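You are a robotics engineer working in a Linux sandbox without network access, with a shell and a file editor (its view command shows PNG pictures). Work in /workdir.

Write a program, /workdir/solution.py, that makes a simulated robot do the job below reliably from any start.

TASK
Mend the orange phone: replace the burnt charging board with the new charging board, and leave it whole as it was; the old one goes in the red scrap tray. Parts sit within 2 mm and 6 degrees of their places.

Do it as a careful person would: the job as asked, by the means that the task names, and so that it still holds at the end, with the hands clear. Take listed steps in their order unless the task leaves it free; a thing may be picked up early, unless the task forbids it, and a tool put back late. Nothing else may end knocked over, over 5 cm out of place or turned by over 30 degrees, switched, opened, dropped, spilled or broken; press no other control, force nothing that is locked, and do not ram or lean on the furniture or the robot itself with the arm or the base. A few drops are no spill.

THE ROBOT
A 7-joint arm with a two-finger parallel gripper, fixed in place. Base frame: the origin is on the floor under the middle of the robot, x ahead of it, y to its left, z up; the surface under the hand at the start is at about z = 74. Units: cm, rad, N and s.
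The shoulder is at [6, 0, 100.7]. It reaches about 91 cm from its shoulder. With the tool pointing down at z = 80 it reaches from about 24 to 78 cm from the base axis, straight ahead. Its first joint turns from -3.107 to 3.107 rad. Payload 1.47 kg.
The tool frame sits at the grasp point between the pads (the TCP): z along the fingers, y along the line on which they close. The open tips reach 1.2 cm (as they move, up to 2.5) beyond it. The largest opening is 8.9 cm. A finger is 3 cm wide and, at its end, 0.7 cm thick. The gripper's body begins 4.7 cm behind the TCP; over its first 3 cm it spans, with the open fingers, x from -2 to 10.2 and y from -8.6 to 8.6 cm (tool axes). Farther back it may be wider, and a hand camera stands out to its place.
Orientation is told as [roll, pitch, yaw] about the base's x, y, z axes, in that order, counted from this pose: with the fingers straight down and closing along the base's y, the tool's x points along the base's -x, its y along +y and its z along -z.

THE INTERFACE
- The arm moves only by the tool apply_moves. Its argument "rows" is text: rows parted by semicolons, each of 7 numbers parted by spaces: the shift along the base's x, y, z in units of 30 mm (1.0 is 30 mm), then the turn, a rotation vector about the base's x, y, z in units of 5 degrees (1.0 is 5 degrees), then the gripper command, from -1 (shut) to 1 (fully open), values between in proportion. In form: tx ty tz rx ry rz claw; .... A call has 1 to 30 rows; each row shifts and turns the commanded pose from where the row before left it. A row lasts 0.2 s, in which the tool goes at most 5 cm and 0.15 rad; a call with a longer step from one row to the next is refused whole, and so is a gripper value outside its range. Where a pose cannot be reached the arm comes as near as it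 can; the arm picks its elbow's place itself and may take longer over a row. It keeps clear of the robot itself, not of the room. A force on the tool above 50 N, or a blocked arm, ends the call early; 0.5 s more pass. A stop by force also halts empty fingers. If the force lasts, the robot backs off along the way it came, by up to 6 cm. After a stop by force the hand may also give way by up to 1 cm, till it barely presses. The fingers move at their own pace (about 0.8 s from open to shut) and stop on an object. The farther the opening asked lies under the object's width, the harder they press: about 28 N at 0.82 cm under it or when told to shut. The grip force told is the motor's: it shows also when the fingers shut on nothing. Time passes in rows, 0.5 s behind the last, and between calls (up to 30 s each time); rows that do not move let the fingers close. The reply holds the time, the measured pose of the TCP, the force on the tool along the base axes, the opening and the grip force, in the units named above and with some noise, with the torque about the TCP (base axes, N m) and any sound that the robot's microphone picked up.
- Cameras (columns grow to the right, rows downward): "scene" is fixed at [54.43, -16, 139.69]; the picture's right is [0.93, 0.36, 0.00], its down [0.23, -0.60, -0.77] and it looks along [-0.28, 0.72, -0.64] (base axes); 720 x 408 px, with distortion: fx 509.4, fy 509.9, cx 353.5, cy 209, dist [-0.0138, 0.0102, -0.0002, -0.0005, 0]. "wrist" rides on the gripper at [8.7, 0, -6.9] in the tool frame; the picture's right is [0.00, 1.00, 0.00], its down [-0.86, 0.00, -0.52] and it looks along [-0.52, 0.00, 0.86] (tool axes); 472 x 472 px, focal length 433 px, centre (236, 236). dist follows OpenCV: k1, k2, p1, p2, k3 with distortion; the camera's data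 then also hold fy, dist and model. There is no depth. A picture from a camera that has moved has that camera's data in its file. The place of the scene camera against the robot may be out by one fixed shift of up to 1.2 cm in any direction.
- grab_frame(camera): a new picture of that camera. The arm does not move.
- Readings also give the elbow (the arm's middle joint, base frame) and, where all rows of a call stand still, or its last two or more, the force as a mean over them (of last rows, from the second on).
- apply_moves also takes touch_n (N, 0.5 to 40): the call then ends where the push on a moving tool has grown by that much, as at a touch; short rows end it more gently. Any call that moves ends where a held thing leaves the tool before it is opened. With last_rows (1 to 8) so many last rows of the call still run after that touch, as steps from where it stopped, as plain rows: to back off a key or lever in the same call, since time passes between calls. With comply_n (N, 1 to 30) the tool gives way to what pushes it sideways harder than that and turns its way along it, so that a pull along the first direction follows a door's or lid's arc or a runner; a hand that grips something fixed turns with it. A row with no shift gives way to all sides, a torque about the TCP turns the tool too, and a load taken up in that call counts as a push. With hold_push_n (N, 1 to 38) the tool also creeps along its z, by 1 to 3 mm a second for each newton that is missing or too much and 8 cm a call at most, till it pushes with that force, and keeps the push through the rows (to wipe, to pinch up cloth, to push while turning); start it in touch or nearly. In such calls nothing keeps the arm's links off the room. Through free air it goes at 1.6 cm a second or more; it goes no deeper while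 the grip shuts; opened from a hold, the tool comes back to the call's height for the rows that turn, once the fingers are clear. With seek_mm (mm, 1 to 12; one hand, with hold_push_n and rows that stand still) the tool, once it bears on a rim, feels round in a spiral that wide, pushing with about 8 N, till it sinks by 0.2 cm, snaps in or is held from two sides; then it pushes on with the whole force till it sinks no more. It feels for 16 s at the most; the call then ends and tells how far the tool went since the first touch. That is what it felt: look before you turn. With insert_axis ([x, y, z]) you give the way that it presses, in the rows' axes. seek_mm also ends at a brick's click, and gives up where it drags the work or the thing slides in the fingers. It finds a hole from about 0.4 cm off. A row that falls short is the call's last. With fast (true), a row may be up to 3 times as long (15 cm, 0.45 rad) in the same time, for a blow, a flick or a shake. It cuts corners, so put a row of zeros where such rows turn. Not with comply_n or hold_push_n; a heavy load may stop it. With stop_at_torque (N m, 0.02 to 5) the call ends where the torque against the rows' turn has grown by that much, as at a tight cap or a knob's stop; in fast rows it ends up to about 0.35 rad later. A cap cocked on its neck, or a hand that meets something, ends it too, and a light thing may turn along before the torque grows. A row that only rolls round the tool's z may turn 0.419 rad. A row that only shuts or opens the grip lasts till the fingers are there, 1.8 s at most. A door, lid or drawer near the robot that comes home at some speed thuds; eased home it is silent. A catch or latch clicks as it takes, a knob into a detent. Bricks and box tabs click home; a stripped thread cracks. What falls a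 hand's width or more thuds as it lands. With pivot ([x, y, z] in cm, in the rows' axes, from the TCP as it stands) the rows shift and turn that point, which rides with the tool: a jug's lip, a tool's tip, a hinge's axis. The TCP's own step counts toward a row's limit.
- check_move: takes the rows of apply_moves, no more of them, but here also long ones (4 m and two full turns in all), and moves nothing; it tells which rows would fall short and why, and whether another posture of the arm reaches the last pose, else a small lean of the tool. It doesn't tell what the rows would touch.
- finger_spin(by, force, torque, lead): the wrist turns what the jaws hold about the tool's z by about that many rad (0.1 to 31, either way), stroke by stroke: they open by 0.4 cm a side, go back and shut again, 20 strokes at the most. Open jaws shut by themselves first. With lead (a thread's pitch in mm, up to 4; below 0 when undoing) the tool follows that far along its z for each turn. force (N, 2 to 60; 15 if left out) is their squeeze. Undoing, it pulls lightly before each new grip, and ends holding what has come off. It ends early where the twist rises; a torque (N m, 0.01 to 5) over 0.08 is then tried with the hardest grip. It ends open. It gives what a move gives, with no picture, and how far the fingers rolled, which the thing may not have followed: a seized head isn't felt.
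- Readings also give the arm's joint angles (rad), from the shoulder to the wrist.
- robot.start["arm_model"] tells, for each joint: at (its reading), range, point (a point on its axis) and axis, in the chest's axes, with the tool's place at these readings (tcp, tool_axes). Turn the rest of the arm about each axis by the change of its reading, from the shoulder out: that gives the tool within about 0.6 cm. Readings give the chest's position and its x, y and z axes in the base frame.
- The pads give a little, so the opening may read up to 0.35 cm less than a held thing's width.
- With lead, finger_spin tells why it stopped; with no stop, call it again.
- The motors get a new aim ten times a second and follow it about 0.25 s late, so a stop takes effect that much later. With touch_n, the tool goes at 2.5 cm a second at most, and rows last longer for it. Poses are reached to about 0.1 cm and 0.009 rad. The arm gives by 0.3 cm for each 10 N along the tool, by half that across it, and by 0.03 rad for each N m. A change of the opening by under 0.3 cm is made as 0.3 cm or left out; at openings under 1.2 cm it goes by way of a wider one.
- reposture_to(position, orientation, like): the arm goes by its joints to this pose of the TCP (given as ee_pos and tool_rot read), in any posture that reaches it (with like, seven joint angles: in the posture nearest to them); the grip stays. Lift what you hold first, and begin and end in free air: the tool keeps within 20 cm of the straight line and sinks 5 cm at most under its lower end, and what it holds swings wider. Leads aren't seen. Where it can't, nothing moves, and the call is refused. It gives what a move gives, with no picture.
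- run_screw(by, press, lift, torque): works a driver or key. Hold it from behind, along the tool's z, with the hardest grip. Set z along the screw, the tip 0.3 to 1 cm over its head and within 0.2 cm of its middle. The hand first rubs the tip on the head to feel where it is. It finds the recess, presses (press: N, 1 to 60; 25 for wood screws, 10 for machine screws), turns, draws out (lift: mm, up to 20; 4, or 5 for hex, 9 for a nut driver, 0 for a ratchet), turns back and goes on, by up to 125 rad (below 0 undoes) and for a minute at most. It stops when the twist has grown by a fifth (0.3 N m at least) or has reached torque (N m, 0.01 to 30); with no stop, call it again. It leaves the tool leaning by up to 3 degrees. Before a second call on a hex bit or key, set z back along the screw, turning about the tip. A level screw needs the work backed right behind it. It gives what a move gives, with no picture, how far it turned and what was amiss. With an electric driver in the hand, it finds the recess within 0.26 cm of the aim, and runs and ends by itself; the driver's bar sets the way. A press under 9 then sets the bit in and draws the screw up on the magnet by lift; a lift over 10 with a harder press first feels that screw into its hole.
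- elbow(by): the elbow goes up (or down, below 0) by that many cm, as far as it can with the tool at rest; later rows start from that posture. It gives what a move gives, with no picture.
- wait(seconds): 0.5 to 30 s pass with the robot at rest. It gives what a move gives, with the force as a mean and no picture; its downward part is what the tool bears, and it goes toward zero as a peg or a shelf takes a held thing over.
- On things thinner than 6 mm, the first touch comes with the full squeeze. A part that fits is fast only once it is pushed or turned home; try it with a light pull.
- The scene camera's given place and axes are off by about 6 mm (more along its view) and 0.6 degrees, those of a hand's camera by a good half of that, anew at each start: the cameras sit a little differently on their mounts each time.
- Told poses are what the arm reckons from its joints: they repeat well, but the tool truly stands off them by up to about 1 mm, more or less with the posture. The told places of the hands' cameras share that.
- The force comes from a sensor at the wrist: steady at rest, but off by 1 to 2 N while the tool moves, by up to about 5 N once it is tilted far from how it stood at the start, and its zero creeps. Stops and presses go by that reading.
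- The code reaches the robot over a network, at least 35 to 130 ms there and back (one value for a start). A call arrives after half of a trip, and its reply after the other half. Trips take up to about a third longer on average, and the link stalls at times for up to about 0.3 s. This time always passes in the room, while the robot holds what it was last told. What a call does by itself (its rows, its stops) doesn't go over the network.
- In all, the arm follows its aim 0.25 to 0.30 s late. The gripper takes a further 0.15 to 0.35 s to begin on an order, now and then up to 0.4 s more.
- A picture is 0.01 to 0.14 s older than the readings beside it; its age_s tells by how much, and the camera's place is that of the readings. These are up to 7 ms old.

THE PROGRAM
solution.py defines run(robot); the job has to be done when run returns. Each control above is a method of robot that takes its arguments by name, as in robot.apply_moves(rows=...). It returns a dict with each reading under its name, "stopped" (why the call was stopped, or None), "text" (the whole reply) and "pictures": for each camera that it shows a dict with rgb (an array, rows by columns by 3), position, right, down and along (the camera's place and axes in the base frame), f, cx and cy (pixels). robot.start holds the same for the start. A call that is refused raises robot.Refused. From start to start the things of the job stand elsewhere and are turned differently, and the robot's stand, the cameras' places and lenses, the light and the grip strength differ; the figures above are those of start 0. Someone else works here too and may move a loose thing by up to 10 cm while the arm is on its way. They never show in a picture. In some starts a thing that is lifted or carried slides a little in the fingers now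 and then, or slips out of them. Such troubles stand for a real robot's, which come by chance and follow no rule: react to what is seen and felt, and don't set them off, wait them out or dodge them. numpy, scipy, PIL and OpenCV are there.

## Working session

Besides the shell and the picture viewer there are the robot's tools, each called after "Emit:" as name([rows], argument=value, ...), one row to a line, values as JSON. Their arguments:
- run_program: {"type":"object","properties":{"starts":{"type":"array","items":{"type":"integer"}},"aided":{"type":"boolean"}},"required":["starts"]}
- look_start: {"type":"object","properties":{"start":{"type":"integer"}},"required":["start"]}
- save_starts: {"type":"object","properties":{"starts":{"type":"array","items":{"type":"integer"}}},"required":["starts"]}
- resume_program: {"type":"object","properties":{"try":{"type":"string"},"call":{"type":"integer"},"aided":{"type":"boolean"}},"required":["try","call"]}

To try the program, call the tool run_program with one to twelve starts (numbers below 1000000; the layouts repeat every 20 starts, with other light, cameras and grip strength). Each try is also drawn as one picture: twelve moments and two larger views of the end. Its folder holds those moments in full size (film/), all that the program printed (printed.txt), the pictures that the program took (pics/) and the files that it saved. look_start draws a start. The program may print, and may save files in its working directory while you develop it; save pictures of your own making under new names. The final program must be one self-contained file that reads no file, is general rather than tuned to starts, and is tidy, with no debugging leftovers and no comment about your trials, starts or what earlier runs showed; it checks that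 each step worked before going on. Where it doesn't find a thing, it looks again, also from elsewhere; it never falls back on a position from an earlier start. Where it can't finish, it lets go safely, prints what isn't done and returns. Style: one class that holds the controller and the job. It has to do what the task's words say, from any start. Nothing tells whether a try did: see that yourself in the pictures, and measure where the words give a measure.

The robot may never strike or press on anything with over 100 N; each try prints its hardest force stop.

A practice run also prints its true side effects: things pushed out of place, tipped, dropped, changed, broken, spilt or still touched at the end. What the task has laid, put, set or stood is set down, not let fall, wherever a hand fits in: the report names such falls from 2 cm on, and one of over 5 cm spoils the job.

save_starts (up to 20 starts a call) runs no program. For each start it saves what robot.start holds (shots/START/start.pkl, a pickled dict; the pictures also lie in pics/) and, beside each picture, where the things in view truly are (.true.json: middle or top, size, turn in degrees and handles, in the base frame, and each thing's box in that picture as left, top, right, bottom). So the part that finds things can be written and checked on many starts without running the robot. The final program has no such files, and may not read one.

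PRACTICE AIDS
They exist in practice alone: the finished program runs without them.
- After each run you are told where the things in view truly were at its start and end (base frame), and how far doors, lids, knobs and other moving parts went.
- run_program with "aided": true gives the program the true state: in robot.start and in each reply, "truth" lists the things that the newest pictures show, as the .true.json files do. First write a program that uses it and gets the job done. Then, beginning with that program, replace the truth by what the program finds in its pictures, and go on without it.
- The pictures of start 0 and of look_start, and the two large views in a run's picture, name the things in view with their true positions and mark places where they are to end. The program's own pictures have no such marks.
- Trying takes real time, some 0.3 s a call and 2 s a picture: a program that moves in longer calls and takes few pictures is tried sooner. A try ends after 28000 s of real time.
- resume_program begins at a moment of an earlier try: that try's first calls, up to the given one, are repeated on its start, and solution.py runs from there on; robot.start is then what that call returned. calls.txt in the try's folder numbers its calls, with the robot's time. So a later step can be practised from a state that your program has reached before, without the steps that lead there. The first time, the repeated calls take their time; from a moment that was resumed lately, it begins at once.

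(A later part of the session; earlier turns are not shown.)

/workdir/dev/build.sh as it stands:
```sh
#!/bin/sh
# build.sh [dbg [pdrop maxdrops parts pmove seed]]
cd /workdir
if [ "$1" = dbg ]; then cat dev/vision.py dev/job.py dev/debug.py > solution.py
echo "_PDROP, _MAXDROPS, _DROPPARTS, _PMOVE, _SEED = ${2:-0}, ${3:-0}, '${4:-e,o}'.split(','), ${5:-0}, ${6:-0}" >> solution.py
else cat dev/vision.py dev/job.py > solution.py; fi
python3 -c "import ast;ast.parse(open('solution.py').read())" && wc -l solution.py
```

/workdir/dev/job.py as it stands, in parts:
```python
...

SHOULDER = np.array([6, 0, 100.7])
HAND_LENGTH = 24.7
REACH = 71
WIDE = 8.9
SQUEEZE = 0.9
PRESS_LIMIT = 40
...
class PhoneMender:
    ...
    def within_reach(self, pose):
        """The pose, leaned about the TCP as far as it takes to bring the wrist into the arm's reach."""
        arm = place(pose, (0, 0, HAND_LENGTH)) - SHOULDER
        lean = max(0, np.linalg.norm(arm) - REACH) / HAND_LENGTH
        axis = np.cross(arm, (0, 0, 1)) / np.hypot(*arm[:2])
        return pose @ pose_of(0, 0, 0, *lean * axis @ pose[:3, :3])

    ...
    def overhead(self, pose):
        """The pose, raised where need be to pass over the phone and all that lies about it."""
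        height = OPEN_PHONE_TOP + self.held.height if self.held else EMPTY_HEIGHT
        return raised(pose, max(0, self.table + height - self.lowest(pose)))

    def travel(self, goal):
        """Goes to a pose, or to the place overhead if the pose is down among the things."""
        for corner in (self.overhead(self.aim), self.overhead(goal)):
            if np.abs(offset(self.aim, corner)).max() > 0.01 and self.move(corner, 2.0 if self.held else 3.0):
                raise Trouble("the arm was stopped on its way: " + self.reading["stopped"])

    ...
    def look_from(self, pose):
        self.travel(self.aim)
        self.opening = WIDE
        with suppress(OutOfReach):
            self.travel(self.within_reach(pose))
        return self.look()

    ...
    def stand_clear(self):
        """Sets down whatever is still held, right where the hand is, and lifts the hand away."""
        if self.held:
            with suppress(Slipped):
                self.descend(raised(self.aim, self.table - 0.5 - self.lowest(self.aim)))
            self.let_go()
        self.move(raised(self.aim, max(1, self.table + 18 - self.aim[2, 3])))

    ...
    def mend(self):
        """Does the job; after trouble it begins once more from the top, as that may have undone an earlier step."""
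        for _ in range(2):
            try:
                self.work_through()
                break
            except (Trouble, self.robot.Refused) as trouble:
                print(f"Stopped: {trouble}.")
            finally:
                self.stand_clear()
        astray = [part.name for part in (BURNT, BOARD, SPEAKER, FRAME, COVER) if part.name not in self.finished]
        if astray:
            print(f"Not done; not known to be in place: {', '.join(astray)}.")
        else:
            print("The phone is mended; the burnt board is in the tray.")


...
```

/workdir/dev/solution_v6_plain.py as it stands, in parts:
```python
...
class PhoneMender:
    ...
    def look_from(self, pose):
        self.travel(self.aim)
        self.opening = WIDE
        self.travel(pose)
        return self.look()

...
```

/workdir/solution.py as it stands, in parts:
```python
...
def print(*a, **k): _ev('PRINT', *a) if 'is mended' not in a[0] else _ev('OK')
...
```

```bash
cd /workdir && python3 - <<'E'
p='dev/job.py'; s=open(p).read()
def rep(a,b):
    global s
    assert s.count(a)==1,a
    s=s.replace(a,b)
rep("for corner in (self.overhead(self.aim), self.overhead(goal)):","for corner in (self.overhead(self.aim), self.overhead(self.within_reach(goal))):")
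rep("            self.travel(self.within_reach(pose))\n","            self.travel(pose)\n")
rep("            with suppress(Slipped):\n","            with suppress(Slipped, OutOfReach):\n")
rep('''            finally:
                self.stand_clear()
''','''            finally:
                with suppress(OutOfReach):
                    self.stand_clear()
''')
rep('''SHOULDER = np.array([6, 0, 100.7])
HAND_LENGTH = 24.7
REACH = 71
WIDE = 8.9
''','''# The wrist, HAND_LENGTH behind the TCP, is kept within REACH of the shoulder.
SHOULDER = np.array([6, 0, 100.7])
HAND_LENGTH = 24.7
REACH = 71

# The fingers' widest opening, how far under a part's width they are sent, and the hardest push on clips.
WIDE = 8.9
''')
open(p,'w').write(s)
E
dev/build.sh; awk 'length>120{print FILENAME": "FNR": "length}' solution.py; grep -n "open(\|pickle\|truth\|start [0-9]\|trial" solution.py; sed -n '/^# -* the job/,/def nearest_on/p' solution.py; sed -n '/def turn_over/,/# -* steps/p' solution.py
```

```text
1085 solution.py
# ---------------------------------------------------------------- the job

# Heights over the table.
TRAY_FLOOR = 0.4
REST_TOP = 1.1
PIN_TOP = 3.3
OPEN_PHONE_TOP = 3.45
EMPTY_HEIGHT = 5.5

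# Where a part sits in the jig's frame, how much wider than the part the fingers come down,
# and the height of the fingertips over its underside in the grip.
Handling = namedtuple("Handling", "seat margin bite")
HANDLING = {
    COVER.name: Handling(pose_of(0, 0, 2.55), 1.6, 0.15),
    FRAME.name: Handling(pose_of(-0.05, 0, 2.55), 1.4, 0.13),
    SPEAKER.name: Handling(pose_of(-4.65, 0, 2.97), 1.0, -0.08),
    BURNT.name: Handling(pose_of(-4.67, 0, 2.65), 0.8, -0.06),
    BOARD.name: Handling(pose_of(-4.67, 0, 2.65), 0.8, -0.06),
}

# Where the search for the tray and for the new board begins, in the jig's frame.
FIRST_LOOKS = {TRAY.name: pose_of(2, 24), BOARD.name: pose_of(-4, -13, REST_TOP)}
# Further places to look from (x, y, yaw), counted from where a search begins.
LOOKOUTS = ((0, 0, 0), (0, 0, 1.3), (0, 0, -1.3), (-10, 0, 0), (0, 13, 0), (0, -13, 0), (-10, 13, 0), (-10, -13, 0),
            (-4, 26, 0), (-4, -26, 0), (-4, 39, 0), (-4, -39, 0))
# Shifts at which a part is tried on its seat, one after the other.
SEAT_SEARCH = ((0, 0), (-0.08, 0), (0.08, 0), (0, -0.08), (0, 0.08), (-0.1, -0.1), (-0.1, 0.1), (-0.17, 0), (0.17, 0))

# The wrist, HAND_LENGTH behind the TCP, is kept within REACH of the shoulder.
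SHOULDER = np.array([6, 0, 100.7])
HAND_LENGTH = 24.7
REACH = 71

# The fingers' widest opening, how far under a part's width they are sent, and the hardest push on clips.
WIDE = 8.9
SQUEEZE = 0.9
PRESS_LIMIT = 40

# A way to grip a part: the hand's pose, the width between the pads, the hand's turn against
# the part, and whether the part can go into the phone in this grip.
Grasp = namedtuple("Grasp", "pose width turn square")


class Trouble(Exception):
    """A step can't be finished."""


class Lost(Trouble):
    """A thing is nowhere to be seen."""


class OutOfReach(Trouble):
    """The arm has fallen short of a pose."""


class Slipped(Exception):
    """The part is no longer in the fingers."""


class PhoneMender:
    """Moves the arm and does the job. The hand's frame is at the TCP, x towards its camera and z up."""

    def __init__(self, robot):
        self.robot = robot
        self.reading = robot.start
        self.aim = self.hand()
        self.opening = WIDE
        self.mount = np.eye(4)
        self.table = 74.0
        self.jig = None
        self.places = {}
        self.held = None
        self.grip = None
        self.snapped = False
        self.finished = set()

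    # ------------------------------------------------------------ arm

    def hand(self):
        pose = pose_of(*self.reading["ee_pos"])
        pose[:3, :3] = Rotation.from_euler("xyz", self.reading["tool_rot"]).as_matrix() * (-1, -1, 1)
        return pose

    def wrist_angle(self, goal):
        """The last joint's angle at a pose, not yet brought into one turn."""
        swing = wrap(np.arctan2(goal[1, 3], goal[0, 3]) - np.arctan2(self.aim[1, 3], self.aim[0, 3]))
        return self.reading["joint angles"][6] + swing - wrap(yaw_of(goal) - yaw_of(self.aim))

    def awkwardness(self, pose):
        """Zero where the wrist can take a pose and the hand stays clear of the leaflet behind the jig."""
        outline = place(np.linalg.inv(self.jig) @ pose, [(10.2, 0, 5), (0, 8.6, 5), (0, -8.6, 5)])
        near_leaflet = (outline[:, 0] - 8.5 - 0.5 * outline[:, 2]).max()
        return 100 * max(0, abs(wrap(self.wrist_angle(pose))) - 2.85) + max(0, near_leaflet)

    def facing(self, pose):
        """The pose, or the same turned half round if that is less awkward."""
        return min((pose, pose @ pose_of(rz=np.pi)), key=self.awkwardness)

    def within_reach(self, pose):
        """The pose, leaned about the TCP as far as it takes to bring the wrist into the arm's reach."""
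        arm = place(pose, (0, 0, HAND_LENGTH)) - SHOULDER
        lean = max(0, np.linalg.norm(arm) - REACH) / HAND_LENGTH
        axis = np.cross(arm, (0, 0, 1)) / np.hypot(*arm[:2])
        return pose @ pose_of(0, 0, 0, *lean * axis @ pose[:3, :3])

    def path_to(self, goal, step):
        """Poses along the straight way to a goal; the hand turns the way round that the wrist allows."""
        start = self.aim
        wrist = self.wrist_angle(goal)
        turn = wrap(yaw_of(goal) - yaw_of(start)) + wrist - wrap(wrist)
        lean = offset(level(start), start)[3:], offset(level(goal), goal)[3:]
        shift = goal[:3, 3] - start[:3, 3]
        swing = abs(turn) + np.linalg.norm(lean[1] - lean[0])
        count = int(np.ceil(max(np.linalg.norm(shift) / step, swing / 0.13, 1)))
        return [pose_of(*(start[:3, 3] + share * shift), rz=yaw_of(start) + share * turn)
                @ pose_of(0, 0, 0, *(lean[0] + share * (lean[1] - lean[0])))
                for share in np.arange(1, count + 1) / count]

    def follow(self, path, **options):
        """Runs through poses, a row for each. Tells whether the move was stopped."""
        for first in range(0, len(path), 30):
            poses = [self.aim] + path[first:first + 30]
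            rows = []
            for before, after in zip(poses, poses[1:]):
                turn = Rotation.from_matrix(after[:3, :3] @ before[:3, :3].T).as_rotvec(degrees=True)
                row = (*(after[:3, 3] - before[:3, 3]) / 3, *turn / 5, 2 * self.opening / WIDE - 1)
                rows.append(" ".join(f"{value:.5f}" for value in row))
            self.reading = self.robot.apply_moves(rows=";".join(rows), **options)
            self.aim = self.nearest_on(poses) if self.reading["stopped"] else poses[-1]
            self.snapped |= "snap" in str(self.reading.get("heard"))
            if "out of reach" in self.reading["text"]:
                self.aim = self.hand()
                raise OutOfReach("the arm can't reach that far")
            if self.held and self.reading["grip_width"] < self.opening + SQUEEZE / 2:
                raise Slipped
            if self.reading["stopped"]:
                return True
        return False

    def nearest_on(self, poses):
    def turn_over(self, part, spare):
        """Turns a part that lies upside down: lays it on a spare spot and takes it anew, the hand leaning back."""
        self.set_down(spare)
        lying = level(self.places[part.name], self.table)
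        if abs(offset(lying, self.aim)[5]) > np.pi / 2:
            lying = lying @ pose_of(rz=np.pi)
        inset, pitch = (0.25, -1.17) if is_small(part) else (2.3, -0.93)
        on_corners = pose_of(1.5, 0, tip_reach(part.width))
        back = lying @ pose_of(inset - part.length / 2, ry=pitch) @ on_corners
        self.travel(back)
        self.descend(back)
        self.set_fingers(part.width - SQUEEZE)
        self.lift(part, lying)
        if is_small(part):
            self.tip_over(part, lying, on_corners)
        else:
            self.swing_over(part, lying, on_corners, part.length - inset)

    def tip_over(self, part, lying, on_corners):
        """Stands the held small part on its long edge and tips it over with the fingertips."""
        forward = lying @ pose_of(0.25 - part.length / 2, ry=0.42) @ on_corners
        self.travel(forward)
        self.descend(raised(forward, 1.0))
        self.held = None
        self.withdraw(part.width + 1)
        self.opening = 2.0
        behind = lying @ pose_of(-3.3, 0, 1.0 + tip_reach(self.opening))
        self.travel(behind)
        self.descend(behind)
        self.move(behind @ pose_of(2.4), 0.15, touch_n=5)
        self.places[part.name] = lying @ pose_of(0.5)

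    def swing_over(self, part, lying, on_corners, radius):
        """Swings the held long part past the upright and lowers it about its far end; it pivots between the pads."""
        foot = lying @ pose_of(-part.length / 2)
        arc = [foot @ pose_of(radius * np.cos(angle), 0, 0.2 + radius * np.sin(angle), ry=0.73 * angle) @ on_corners
               for angle in np.linspace(1.28, 0, 30)]
        self.travel(arc[0])
        self.descend(arc[0])
        self.follow(arc, touch_n=20)
        self.grip = np.linalg.inv(self.hand()) @ lying
        self.let_go()

    def bring(self, part, has_arrived, deliver):
        """Looks at a part and takes it on towards its place, again and again till it is there.

        Where a grasp fails, the next is tried, and where none is left the part is pushed clear;
        in its seat a part is only gripped square, higher or deeper. One that can't be gripped
        square is laid on the table first.
        """
        tried_at = np.full(3, np.inf)
        for _ in range(30):
            side, lying = self.locate(part)
            overturned = side is not part and part is not BURNT
            if not overturned and has_arrived(part, lying):
                return
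            if np.linalg.norm(lying[:3, 3] - tried_at) > 0.6:
                tries, pushes, deeper = 0, 0, 0.0
            elif not self.is_seated(part, lying):
                tries += 1
            tried_at = lying[:3, 3]
            grasps = self.grasps(part, lying, deeper)
            if tries >= len(grasps):
                self.push_clear(part, lying, pushes)
                pushes += 1
                continue
            grasp = grasps[tries]
            if overturned and grasp.square:
                spare = self.free_spot(part, np.pi / 2, self.jig @ pose_of(-15))
            elif grasp.square and self.is_on_table(part, lying):
                spare = lying
            else:
                spare = self.free_spot(part, -grasp.turn / 2, self.seat(part)) @ pose_of(rz=grasp.turn)
            if not self.straddle(part, lying, grasp):
                self.withdraw(self.opening)
                continue
            self.set_fingers(grasp.width - SQUEEZE)
            excess = self.reading["grip_width"] - grasp.width
            if abs(excess) > 0.2:
                deeper -= 0.08 * np.sign(excess)
                self.withdraw(grasp.width + HANDLING[part.name].margin)
                continue
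            tried_at = np.full(3, np.inf)
            try:
                self.lift(side, lying)
                if not grasp.square:
                    self.set_down(spare)
                elif overturned:
                    self.turn_over(part, spare)
                else:
                    deliver(part, spare)
            except Slipped:
                self.let_go()
        raise Trouble(f"the {part.name} doesn't get to its place")

    # ------------------------------------------------------------ steps
```

```bash
cd /workdir && wc -l solution.py && python3 -c "import ast;ast.parse(open('solution.py').read());print('ok')" && md5sum solution.py && ls
```

```text
1085 solution.py
ok
5a7f5f56a2229d18742598c46121318f  solution.py
dev
pics
runs
shots
solution.py
start0
```

Emit:
run_program(starts=[600012,600013,600014,600015,600016,600017,600018,600019,600020,600021,600022,600023])

```text
start 600012: the program ran to its end; ended at 390 s after 262 calls; force stops 0; side effects: none; picture: runs/047_start600012/film.png
truly, at the start (base frame, cm): new charging board middle [40.5, -10.6, 75.3], turned -3.0 degrees; orange back cover middle [47.0, 4.0, 77.1], turned -90.0 degrees; mend scrap top [51.5, 31.0, 74.4], turned -87.0 degrees; ribbed parts rest middle [40.2, -16.6, 74.5], turned -93.0 degrees; phone leaflet middle [66.9, -3.7, 87.3], turned -86.0 degrees
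truly, at the end (base frame, cm): inner frame middle [47.0, 4.0, 77.0], turned -90.0 degrees; orange back cover middle [47.0, 4.0, 77.1], turned -90.0 degrees; burnt charging board middle [51.3, 31.0, 74.6], turned 93.0 degrees; mend scrap top [51.5, 31.0, 74.4], turned -87.0 degrees; phone leaflet middle [66.9, -3.7, 87.3], turned -86.0 degrees; ribbed parts rest middle [40.2, -16.6, 74.5], turned -93.0 degrees; red scrap tray middle [51.5, 31.0, 75.2], turned -87.0 degrees
The phone is mended; the burnt board is in the tray.

start 600013: the program ran to its end; ended at 449 s after 294 calls; force stops 0; side effects: none; picture: runs/047_start600013/film.png
truly, at the start (base frame, cm): new charging board middle [34.0, 33.0, 75.3], turned 69.0 degrees; inner frame middle [30.4, 43.1, 77.0], turned -45.0 degrees; orange back cover middle [30.4, 43.1, 77.1], turned -45.0 degrees; mend scrap top [14.5, 65.4, 74.4], turned -42.0 degrees; ribbed parts rest middle [39.7, 30.8, 74.5], turned -21.0 degrees; phone leaflet middle [48.9, 60.0, 87.3], turned -45.0 degrees; red scrap tray middle [14.5, 65.4, 75.2], turned -42.0 degrees
truly, at the end (base frame, cm): inner frame middle [30.4, 43.1, 77.0], turned -45.0 degrees; orange back cover middle [30.4, 43.1, 77.1], turned -45.0 degrees; burnt charging board middle [14.6, 65.3, 74.6], turned 138.0 degrees; mend scrap top [14.5, 65.4, 74.4], turned -42.0 degrees; ribbed parts rest middle [39.7, 30.8, 74.5], turned -21.0 degrees; phone leaflet middle [48.9, 60.0, 87.3], turned -45.0 degrees; red scrap tray middle [14.5, 65.4, 75.2], turned -42.0 degrees
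The phone is mended; the burnt board is in the tray.

start 600014: the program ran to its end; ended at 411 s after 263 calls; force stops 0; side effects: none; picture: runs/047_start600014/film.png
truly, at the start (base frame, cm): new charging board middle [43.3, 30.8, 75.3], turned 57.0 degrees; inner frame middle [33.9, 39.6, 77.0], turned -45.0 degrees; orange back cover middle [33.9, 39.6, 77.1], turned -45.0 degrees; mend scrap top [18.0, 61.9, 74.4], turned -42.0 degrees; phone leaflet middle [46.5, 58.2, 87.3], turned -48.0 degrees; ribbed parts rest middle [48.4, 27.6, 74.5], turned -33.0 degrees
truly, at the end (base frame, cm): inner frame middle [33.9, 39.6, 77.0], turned -45.0 degrees; orange back cover middle [33.9, 39.6, 77.1], turned -45.0 degrees; burnt charging board middle [18.1, 61.7, 74.6], turned 138.0 degrees; mend scrap top [18.0, 61.9, 74.4], turned -42.0 degrees; phone leaflet middle [46.5, 58.2, 87.3], turned -48.0 degrees; ribbed parts rest middle [48.4, 27.6, 74.5], turned -33.0 degrees; red scrap tray middle [18.0, 61.9, 75.2], turned -42.0 degrees
The phone is mended; the burnt board is in the tray.

start 600015: the program ran to its end; ended at 405 s after 260 calls; force stops 0; side effects: none; picture: runs/047_start600015/film.png
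truly, at the start (base frame, cm): new charging board middle [46.5, 22.1, 75.3], turned 80.0 degrees; inner frame middle [37.5, 36.1, 77.0], turned -45.0 degrees; orange back cover middle [37.5, 36.1, 77.1], turned -45.0 degrees; mend scrap top [21.6, 58.3, 74.4], turned -42.0 degrees; ribbed parts rest middle [52.4, 21.0, 74.5], turned -10.0 degrees; phone leaflet middle [51.8, 52.8, 87.3], turned -41.0 degrees; red scrap tray middle [21.6, 58.3, 75.2], turned -42.0 degrees
truly, at the end (base frame, cm): inner frame middle [37.5, 36.1, 77.0], turned -45.0 degrees; orange back cover middle [37.5, 36.1, 77.1], turned -45.0 degrees; burnt charging board middle [21.6, 58.4, 74.6], turned 138.0 degrees; mend scrap top [21.6, 58.4, 74.4], turned -42.0 degrees; phone leaflet middle [51.8, 52.8, 87.3], turned -41.0 degrees; ribbed parts rest middle [52.4, 21.0, 74.5], turned -10.0 degrees; red scrap tray middle [21.6, 58.4, 75.2], turned -42.0 degrees
The phone is mended; the burnt board is in the tray.

start 600016: the program ran to its end; ended at 376 s after 245 calls; force stops 0; side effects: none; picture: runs/047_start600016/film.png
truly, at the start (base frame, cm): new charging board middle [38.3, -9.9, 75.3], turned 0.0 degrees; inner frame middle [47.0, 4.0, 77.0], turned -90.0 degrees; orange back cover middle [47.0, 4.0, 77.1], turned -90.0 degrees; mend scrap top [51.5, 31.0, 74.4], turned -87.0 degrees; red scrap tray middle [51.5, 31.0, 75.2], turned -87.0 degrees; ribbed parts rest middle [38.2, -15.9, 74.5], turned -90.0 degrees; phone leaflet middle [71.8, 12.9, 87.3], turned -91.0 degrees
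truly, at the end (base frame, cm): inner frame middle [47.0, 4.0, 77.0], turned -90.0 degrees; orange back cover middle [47.0, 4.0, 77.1], turned -90.0 degrees; burnt charging board middle [51.5, 31.0, 74.6], turned 93.0 degrees; mend scrap top [51.5, 31.0, 74.4], turned -87.0 degrees; phone leaflet middle [71.8, 12.9, 87.3], turned -91.0 degrees; ribbed parts rest middle [38.2, -15.9, 74.5], turned -90.0 degrees; red scrap tray middle [51.5, 31.0, 75.2], turned -87.0 degrees
The phone is mended; the burnt board is in the tray.

start 600017: the program ran to its end; ended at 523 s after 321 calls; force stops 0; side effects: none; picture: runs/047_start600017/film.png
truly, at the start (base frame, cm): new charging board middle [50.3, 32.1, 75.3], turned 82.0 degrees; inner frame middle [41.0, 46.7, 77.0], turned -45.0 degrees; orange back cover middle [41.0, 46.7, 77.1], turned -45.0 degrees; mend scrap top [25.1, 68.9, 74.4], turned -42.0 degrees; ribbed parts rest middle [56.3, 31.2, 74.5], turned -8.0 degrees; phone leaflet middle [59.4, 59.4, 87.3], turned -39.0 degrees; red scrap tray middle [25.1, 68.9, 75.2], turned -42.0 degrees
truly, at the end (base frame, cm): inner frame middle [41.0, 46.7, 77.0], turned -45.0 degrees; orange back cover middle [41.0, 46.7, 77.1], turned -45.0 degrees; burnt charging board middle [24.9, 68.8, 74.6], turned 138.0 degrees; mend scrap top [25.1, 68.9, 74.4], turned -42.0 degrees; phone leaflet middle [59.4, 59.4, 87.3], turned -39.0 degrees; ribbed parts rest middle [56.3, 31.2, 74.5], turned -8.0 degrees; red scrap tray middle [25.1, 68.9, 75.2], turned -42.0 degrees
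The phone is mended; the burnt board is in the tray.

start 600018: the program ran to its end; ended at 388 s after 254 calls; force stops 0; side effects: none; picture: runs/047_start600018/film.png
truly, at the start (base frame, cm): new charging board middle [32.0, 25.4, 75.3], turned 54.0 degrees; orange back cover middle [33.9, 39.6, 77.1], turned -45.0 degrees; mend scrap top [18.0, 61.9, 74.4], turned -42.0 degrees; red scrap tray middle [18.0, 61.9, 75.2], turned -42.0 degrees
truly, at the end (base frame, cm): inner frame middle [33.9, 39.6, 77.0], turned -45.0 degrees; orange back cover middle [33.9, 39.6, 77.1], turned -45.0 degrees; burnt charging board middle [18.1, 61.8, 74.6], turned 138.0 degrees; mend scrap top [18.0, 61.9, 74.4], turned -42.0 degrees; ribbed parts rest middle [36.8, 21.8, 74.5], turned -36.0 degrees; phone leaflet middle [41.9, 62.4, 87.3], turned -40.0 degrees; red scrap tray middle [18.0, 61.9, 75.2], turned -42.0 degrees
The phone is mended; the burnt board is in the tray.

start 600019: the program ran to its end; ended at 399 s after 260 calls; force stops 0; side effects: none; picture: runs/047_start600019/film.png
truly, at the start (base frame, cm): new charging board middle [27.9, 30.8, 75.3], turned 70.0 degrees; inner frame middle [26.9, 46.7, 77.0], turned -45.0 degrees; orange back cover middle [26.9, 46.7, 77.1], turned -45.0 degrees; mend scrap top [10.9, 68.9, 74.4], turned -42.0 degrees; ribbed parts rest middle [33.6, 28.7, 74.5], turned -20.0 degrees; phone leaflet middle [48.5, 53.4, 87.3], turned -47.0 degrees
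truly, at the end (base frame, cm): inner frame middle [26.9, 46.7, 77.0], turned -45.0 degrees; orange back cover middle [26.9, 46.7, 77.1], turned -45.0 degrees; burnt charging board middle [10.8, 68.9, 74.6], turned 138.0 degrees; mend scrap top [10.9, 69.0, 74.4], turned -42.0 degrees; phone leaflet middle [48.5, 53.4, 87.3], turned -47.0 degrees; ribbed parts rest middle [33.6, 28.7, 74.5], turned -20.0 degrees; red scrap tray middle [10.9, 69.0, 75.2], turned -42.0 degrees
The phone is mended; the burnt board is in the tray.

start 600020: the program ran to its end; ended at 388 s after 257 calls; force stops 0; side effects: none; picture: runs/047_start600020/film.png
truly, at the start (base frame, cm): new charging board middle [54.0, 29.5, 75.3], turned 39.0 degrees; orange back cover middle [41.0, 39.6, 77.1], turned -45.0 degrees; mend scrap top [25.1, 61.9, 74.4], turned -42.0 degrees
truly, at the end (base frame, cm): inner frame middle [41.0, 39.6, 77.0], turned -45.0 degrees; orange back cover middle [41.0, 39.6, 77.1], turned -45.0 degrees; burnt charging board middle [25.2, 61.6, 74.6], turned 138.0 degrees; mend scrap top [25.1, 62.0, 74.4], turned -42.0 degrees; phone leaflet middle [54.8, 56.6, 87.3], turned -48.0 degrees; ribbed parts rest middle [57.8, 24.8, 74.5], turned -51.0 degrees; red scrap tray middle [25.1, 62.0, 75.2], turned -42.0 degrees
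The phone is mended; the burnt board is in the tray.

start 600021: the program ran to its end; ended at 403 s after 264 calls; force stops 0; side effects: none; picture: runs/047_start600021/film.png
truly, at the start (base frame, cm): new charging board middle [44.1, -5.6, 75.3], turned 19.0 degrees; orange back cover middle [47.0, 4.0, 77.1], turned -90.0 degrees; mend scrap top [51.5, 31.0, 74.4], turned -87.0 degrees; ribbed parts rest middle [46.1, -11.3, 74.5], turned -71.0 degrees
truly, at the end (base frame, cm): inner frame middle [47.0, 4.0, 77.0], turned -90.0 degrees; orange back cover middle [47.0, 4.0, 77.1], turned -90.0 degrees; burnt charging board middle [51.5, 31.0, 74.6], turned 93.0 degrees; mend scrap top [51.5, 31.0, 74.4], turned -87.0 degrees; ribbed parts rest middle [46.1, -11.3, 74.5], turned -71.0 degrees; phone leaflet middle [70.7, 2.0, 87.3], turned -93.0 degrees; red scrap tray middle [51.5, 31.0, 75.2], turned -87.0 degrees
The phone is mended; the burnt board is in the tray.

start 600022: the program ran to its end; ended at 400 s after 261 calls; force stops 0; side effects: none; picture: runs/047_start600022/film.png
truly, at the start (base frame, cm): new charging board middle [38.4, 26.9, 75.3], turned 14.0 degrees; orange back cover middle [37.5, 43.1, 77.1], turned -45.0 degrees; mend scrap top [21.6, 65.4, 74.4], turned -42.0 degrees; red scrap tray middle [21.6, 65.4, 75.2], turned -42.0 degrees; phone leaflet middle [47.1, 64.7, 87.3], turned -42.0 degrees
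truly, at the end (base frame, cm): inner frame middle [37.5, 43.1, 77.0], turned -45.0 degrees; orange back cover middle [37.5, 43.1, 77.1], turned -45.0 degrees; burnt charging board middle [21.4, 65.3, 74.6], turned 138.0 degrees; mend scrap top [21.6, 65.5, 74.4], turned -42.0 degrees; phone leaflet middle [47.1, 64.7, 87.3], turned -42.0 degrees; ribbed parts rest middle [39.8, 21.0, 74.5], turned -76.0 degrees; red scrap tray middle [21.6, 65.5, 75.2], turned -42.0 degrees
The phone is mended; the burnt board is in the tray.

start 600023: the program ran to its end; ended at 400 s after 267 calls; force stops 0; side effects: none; picture: runs/047_start600023/film.png
truly, at the start (base frame, cm): new charging board middle [33.0, 26.8, 75.3], turned 54.0 degrees; orange back cover middle [30.4, 43.1, 77.1], turned -45.0 degrees; mend scrap top [14.5, 65.4, 74.4], turned -42.0 degrees; red scrap tray middle [14.5, 65.4, 75.2], turned -42.0 degrees; phone leaflet middle [45.0, 59.1, 87.3], turned -47.0 degrees
truly, at the end (base frame, cm): inner frame middle [30.4, 43.1, 77.0], turned -45.0 degrees; orange back cover middle [30.4, 43.1, 77.1], turned -45.0 degrees; burnt charging board middle [14.2, 65.3, 74.6], turned 138.0 degrees; mend scrap top [14.5, 65.4, 74.4], turned -42.0 degrees; phone leaflet middle [45.0, 59.1, 87.3], turned -47.0 degrees; ribbed parts rest middle [37.9, 23.3, 74.5], turned -36.0 degrees; red scrap tray middle [14.5, 65.4, 75.2], turned -42.0 degrees
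The phone is mended; the burnt board is in the tray.
```

```bash
cd /workdir && cat dev/sheet.py; for s in 600013 600017 600014; do echo == $s; cat runs/047_start$s/printed.txt; ls runs/047_start$s/pics | grep -c png; done; ls runs/047_start600017
```

```text
"""sheet.py run first last [size cols]: contact sheet of a plain run's pictures"""
import sys,glob,cv2,numpy as np,os
r=sys.argv[1]; a,b=int(sys.argv[2]),int(sys.argv[3]); sz=int(sys.argv[4]) if len(sys.argv)>4 else 200; cols=int(sys.argv[5]) if len(sys.argv)>5 else 8
ims=[]
for f in sorted(glob.glob(f'runs/{r}/pics/*_wrist.png'),key=lambda f:int(os.path.basename(f).split('_')[0])):
    n=int(os.path.basename(f).split('_')[0])
    if a<=n<=b:
        im=cv2.resize(cv2.imread(f),(sz,sz),interpolation=cv2.INTER_AREA); cv2.putText(im,str(n),(4,14),0,0.5,(0,255,255),1); ims.append(im)
while len(ims)%cols: ims.append(ims[0]*0)
cv2.imwrite('pics/a.png',np.vstack([np.hstack(ims[i:i+cols]) for i in range(0,len(ims),cols)]))
== 600013
The phone is mended; the burnt board is in the tray.
60
== 600017
The phone is mended; the burnt board is in the tray.
66
== 600014
The phone is mended; the burnt board is in the tray.
54
calls.txt
film
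film.png
pics
printed.txt
solution.py
```

View /workdir/runs/047_start600017/film.png

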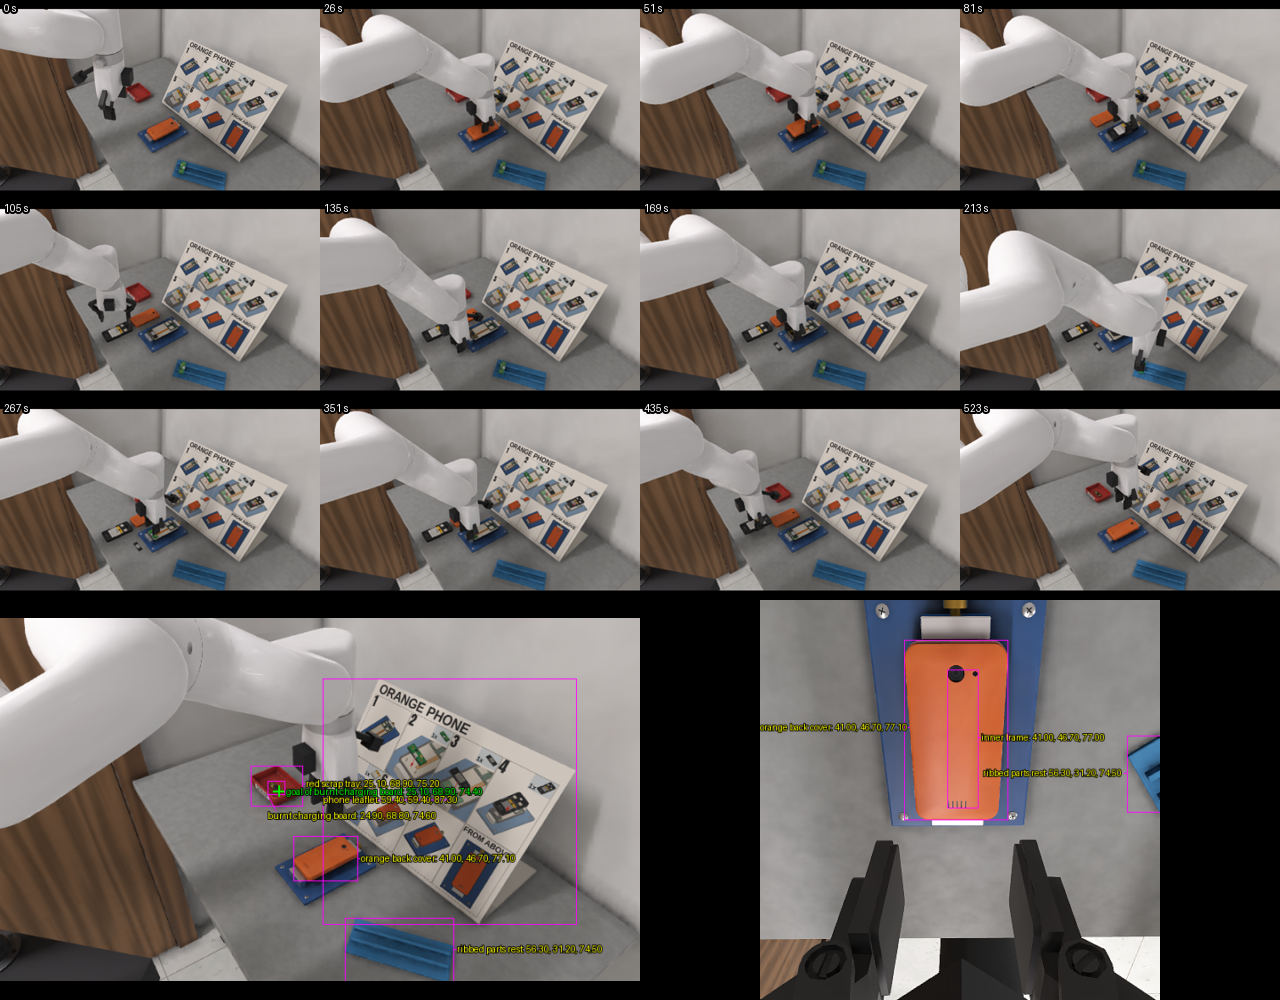

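```bash
cd /workdir && python3 dev/sheet.py 047_start600017 0 500 160 10 && cp pics/a.png pics/s17.png && python3 dev/sheet.py 047_start600013 0 500 160 10 && cp pics/a.png pics/s13.png; awk '{print}' runs/047_start600017/calls.txt | cut -c1-150 | sed -n 130,245p
```

```text
130 217.8 s apply_moves
131 217.9 s grab_frame
132 222.2 s apply_moves
133 225.1 s apply_moves
134 227.8 s apply_moves
135 229.0 s apply_moves
136 231.3 s apply_moves
137 232.6 s apply_moves
138 235.3 s apply_moves
139 239.6 s apply_moves
140 239.7 s grab_frame
141 240.7 s apply_moves
142 242.4 s apply_moves
143 243.4 s apply_moves
144 244.5 s apply_moves
145 245.7 s apply_moves
146 246.8 s apply_moves
147 247.9 s apply_moves
148 249.0 s apply_moves
149 251.7 s apply_moves
150 253.0 s apply_moves
151 254.5 s apply_moves
152 256.9 s apply_moves
153 257.0 s grab_frame
154 259.3 s apply_moves
155 259.4 s grab_frame
156 261.0 s apply_moves
157 263.1 s apply_moves
158 265.7 s apply_moves
159 266.7 s apply_moves
160 269.0 s apply_moves
161 269.1 s grab_frame
162 271.4 s apply_moves
163 271.6 s grab_frame
164 273.1 s apply_moves
165 276.6 s apply_moves
166 279.4 s apply_moves
167 281.8 s apply_moves
168 282.7 s apply_moves
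169 284.2 s apply_moves
170 287.5 s apply_moves
171 289.2 s apply_moves
172 290.5 s apply_moves
173 291.6 s apply_moves
174 293.9 s apply_moves
175 294.0 s grab_frame
176 296.3 s apply_moves
177 296.5 s grab_frame
178 300.0 s apply_moves
179 300.2 s grab_frame
180 303.7 s apply_moves
181 303.9 s grab_frame
182 308.9 s apply_moves
183 309.1 s grab_frame
184 311.4 s apply_moves
185 311.5 s grab_frame
186 313.6 s apply_moves
187 313.8 s grab_frame
188 316.1 s apply_moves
189 317.6 s apply_moves
190 320.3 s apply_moves
191 321.4 s apply_moves
192 324.1 s apply_moves
193 325.4 s apply_moves
194 326.7 s apply_moves
195 328.2 s apply_moves
196 330.6 s apply_moves
197 330.7 s grab_frame
198 333.0 s apply_moves
199 333.1 s grab_frame
200 335.3 s apply_moves
201 335.4 s grab_frame
202 337.7 s apply_moves
203 339.3 s apply_moves
204 342.0 s apply_moves
205 343.1 s apply_moves
206 346.6 s apply_moves
207 347.6 s apply_moves
208 349.1 s apply_moves
209 350.8 s apply_moves
210 352.1 s apply_moves
211 355.2 s apply_moves
212 357.7 s apply_moves
213 359.0 s apply_moves
214 360.9 s apply_moves
215 363.3 s apply_moves
216 363.4 s grab_frame
217 365.7 s apply_moves
218 365.9 s grab_frame
219 367.4 s apply_moves
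220 370.9 s apply_moves
221 373.6 s apply_moves
222 375.9 s apply_moves
223 376.8 s apply_moves
224 378.1 s apply_moves
225 381.4 s apply_moves
226 382.9 s apply_moves
227 383.0 s grab_frame
228 383.9 s apply_moves
229 384.9 s apply_moves
230 386.2 s apply_moves
231 387.3 s apply_moves
232 388.4 s apply_moves
233 389.5 s apply_moves
234 390.6 s apply_moves
235 391.7 s apply_moves
236 392.8 s apply_moves
237 393.9 s apply_moves
238 395.0 s apply_moves
239 396.1 s apply_moves
240 398.6 s apply_moves
241 399.9 s apply_moves
242 401.2 s apply_moves
243 403.6 s apply_moves
244 403.7 s grab_frame
245 406.0 s apply_moves
```

View /workdir/pics/s17.png

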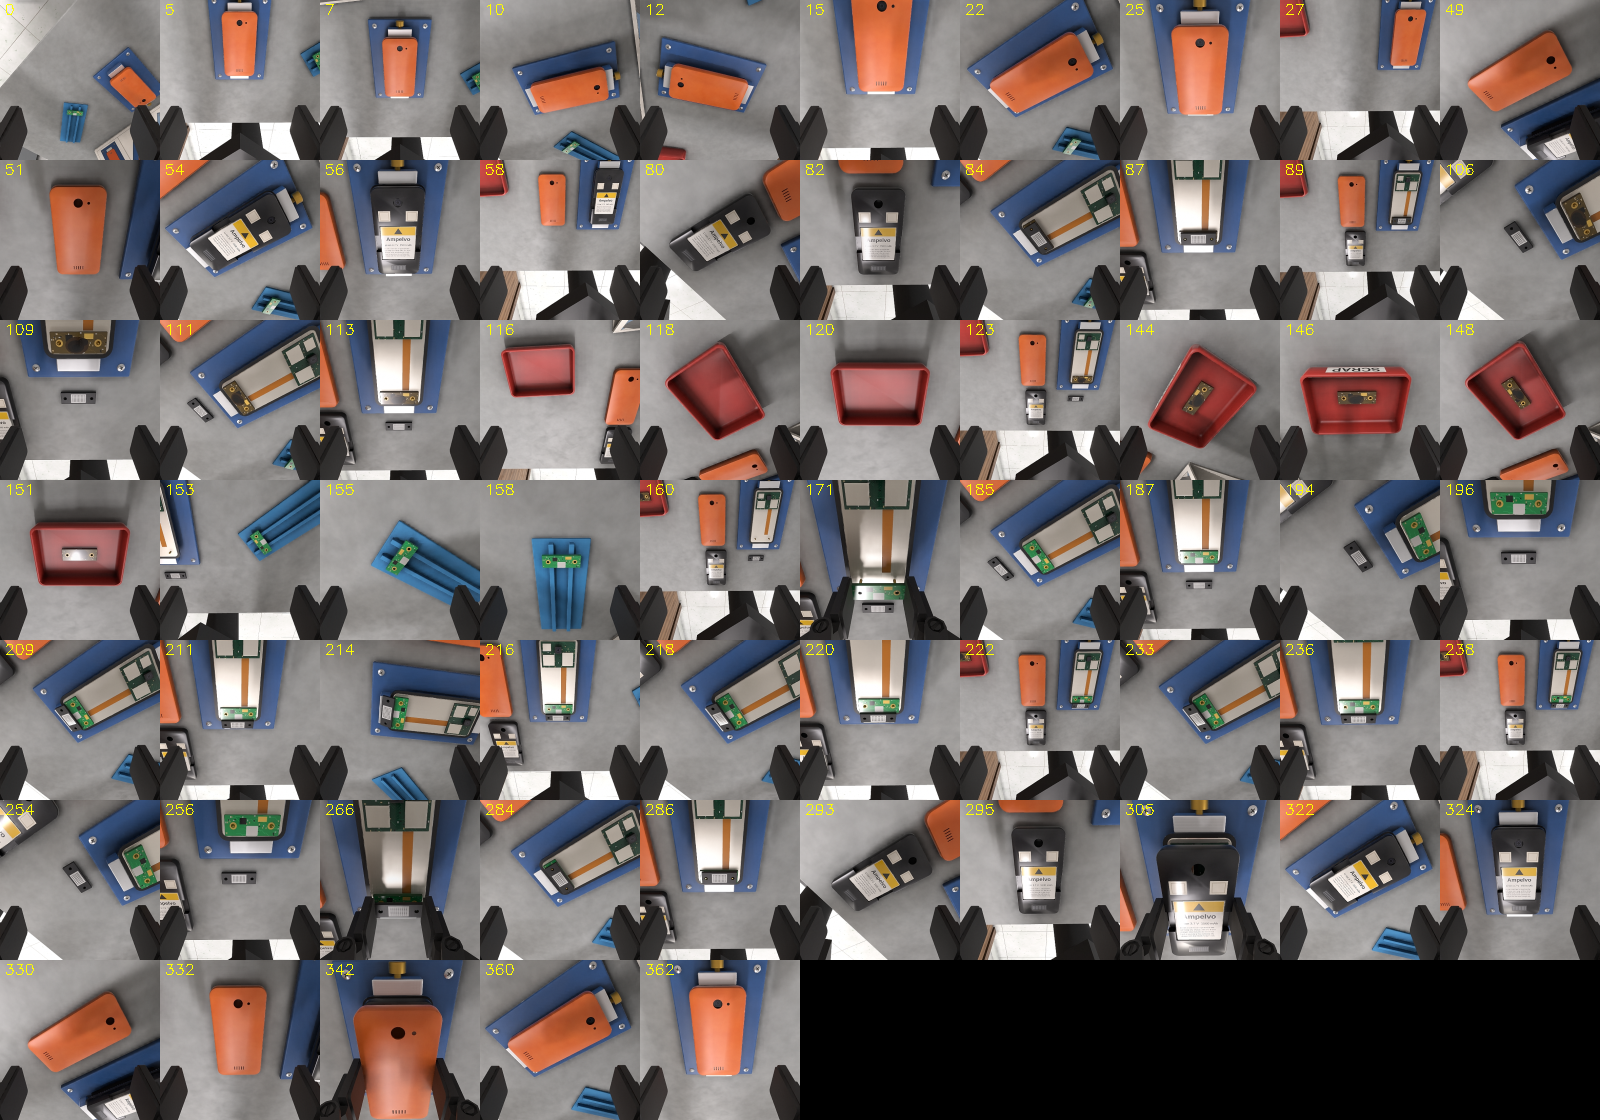

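View /workdir/pics/s13.png

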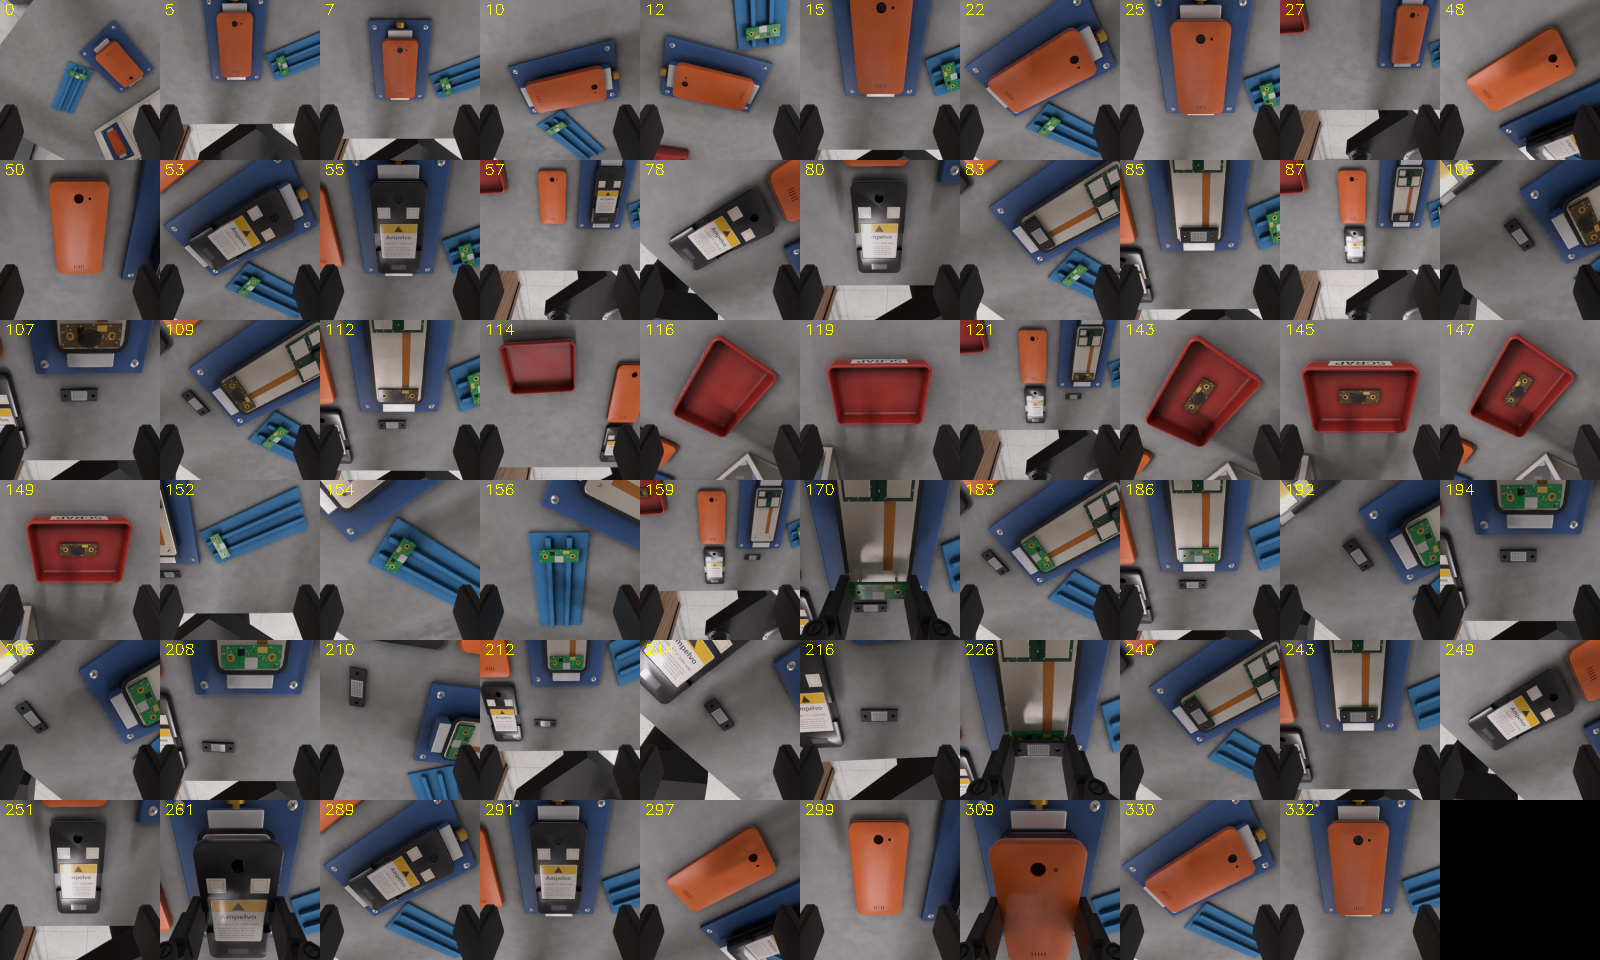

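```bash
cd /workdir && cat > dev/inside.py <<'E'
import glob,os,cv2,numpy as np,json
rows=[]
for d in sorted(glob.glob('runs/047_start*')):
    fs=sorted(glob.glob(d+'/pics/*_wrist.png'),key=lambda f:int(os.path.basename(f).split('_')[0]))
    print(d,len(fs))
    # last picture: cover on; -5: frame on; -10: speaker on; the board: from the front
    speaker=fs[-11]; frame=fs[-6]; cover=fs[-1]; board=fs[37]; tray=fs[28]
    col=[]
    for f,crop in ((board,(136,130,336,330)),(speaker,(136,130,336,330)),(frame,(56,20,416,380)),(cover,(56,20,416,380)),(tray,(56,20,416,380))):
        im=cv2.imread(f)[crop[1]:crop[3],crop[0]:crop[2]]
        im=cv2.resize(im,(200,200),interpolation=cv2.INTER_AREA)
        cv2.putText(im,d[-2:]+':'+os.path.basename(f).split('_')[0],(4,14),0,0.5,(0,255,255),1)
        col.append(im)
    rows.append(np.hstack(col))
cv2.imwrite('pics/in1.png',np.vstack(rows[:6])); cv2.imwrite('pics/in2.png',np.vstack(rows[6:]))
E
python3 dev/inside.py; cmp solution.py runs/047_start600012/solution.py && echo same; sed -n 158,172p runs/047_start600013/calls.txt
```

```text
runs/047_start600012 53
runs/047_start600013 59
runs/047_start600014 53
runs/047_start600015 53
runs/047_start600016 53
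runs/047_start600017 65
runs/047_start600018 54
runs/047_start600019 54
runs/047_start600020 53
runs/047_start600021 53
runs/047_start600022 53
runs/047_start600023 53
same
158 256.9 s apply_moves
159 259.1 s apply_moves
160 259.2 s grab_frame
161 261.4 s apply_moves
162 261.5 s grab_frame
163 263.0 s apply_moves
164 266.4 s apply_moves
165 269.0 s apply_moves
166 271.2 s apply_moves
167 272.0 s apply_moves
168 273.2 s apply_moves
169 274.6 s apply_moves
170 276.5 s apply_moves
171 278.7 s apply_moves
172 278.8 s grab_frame
```

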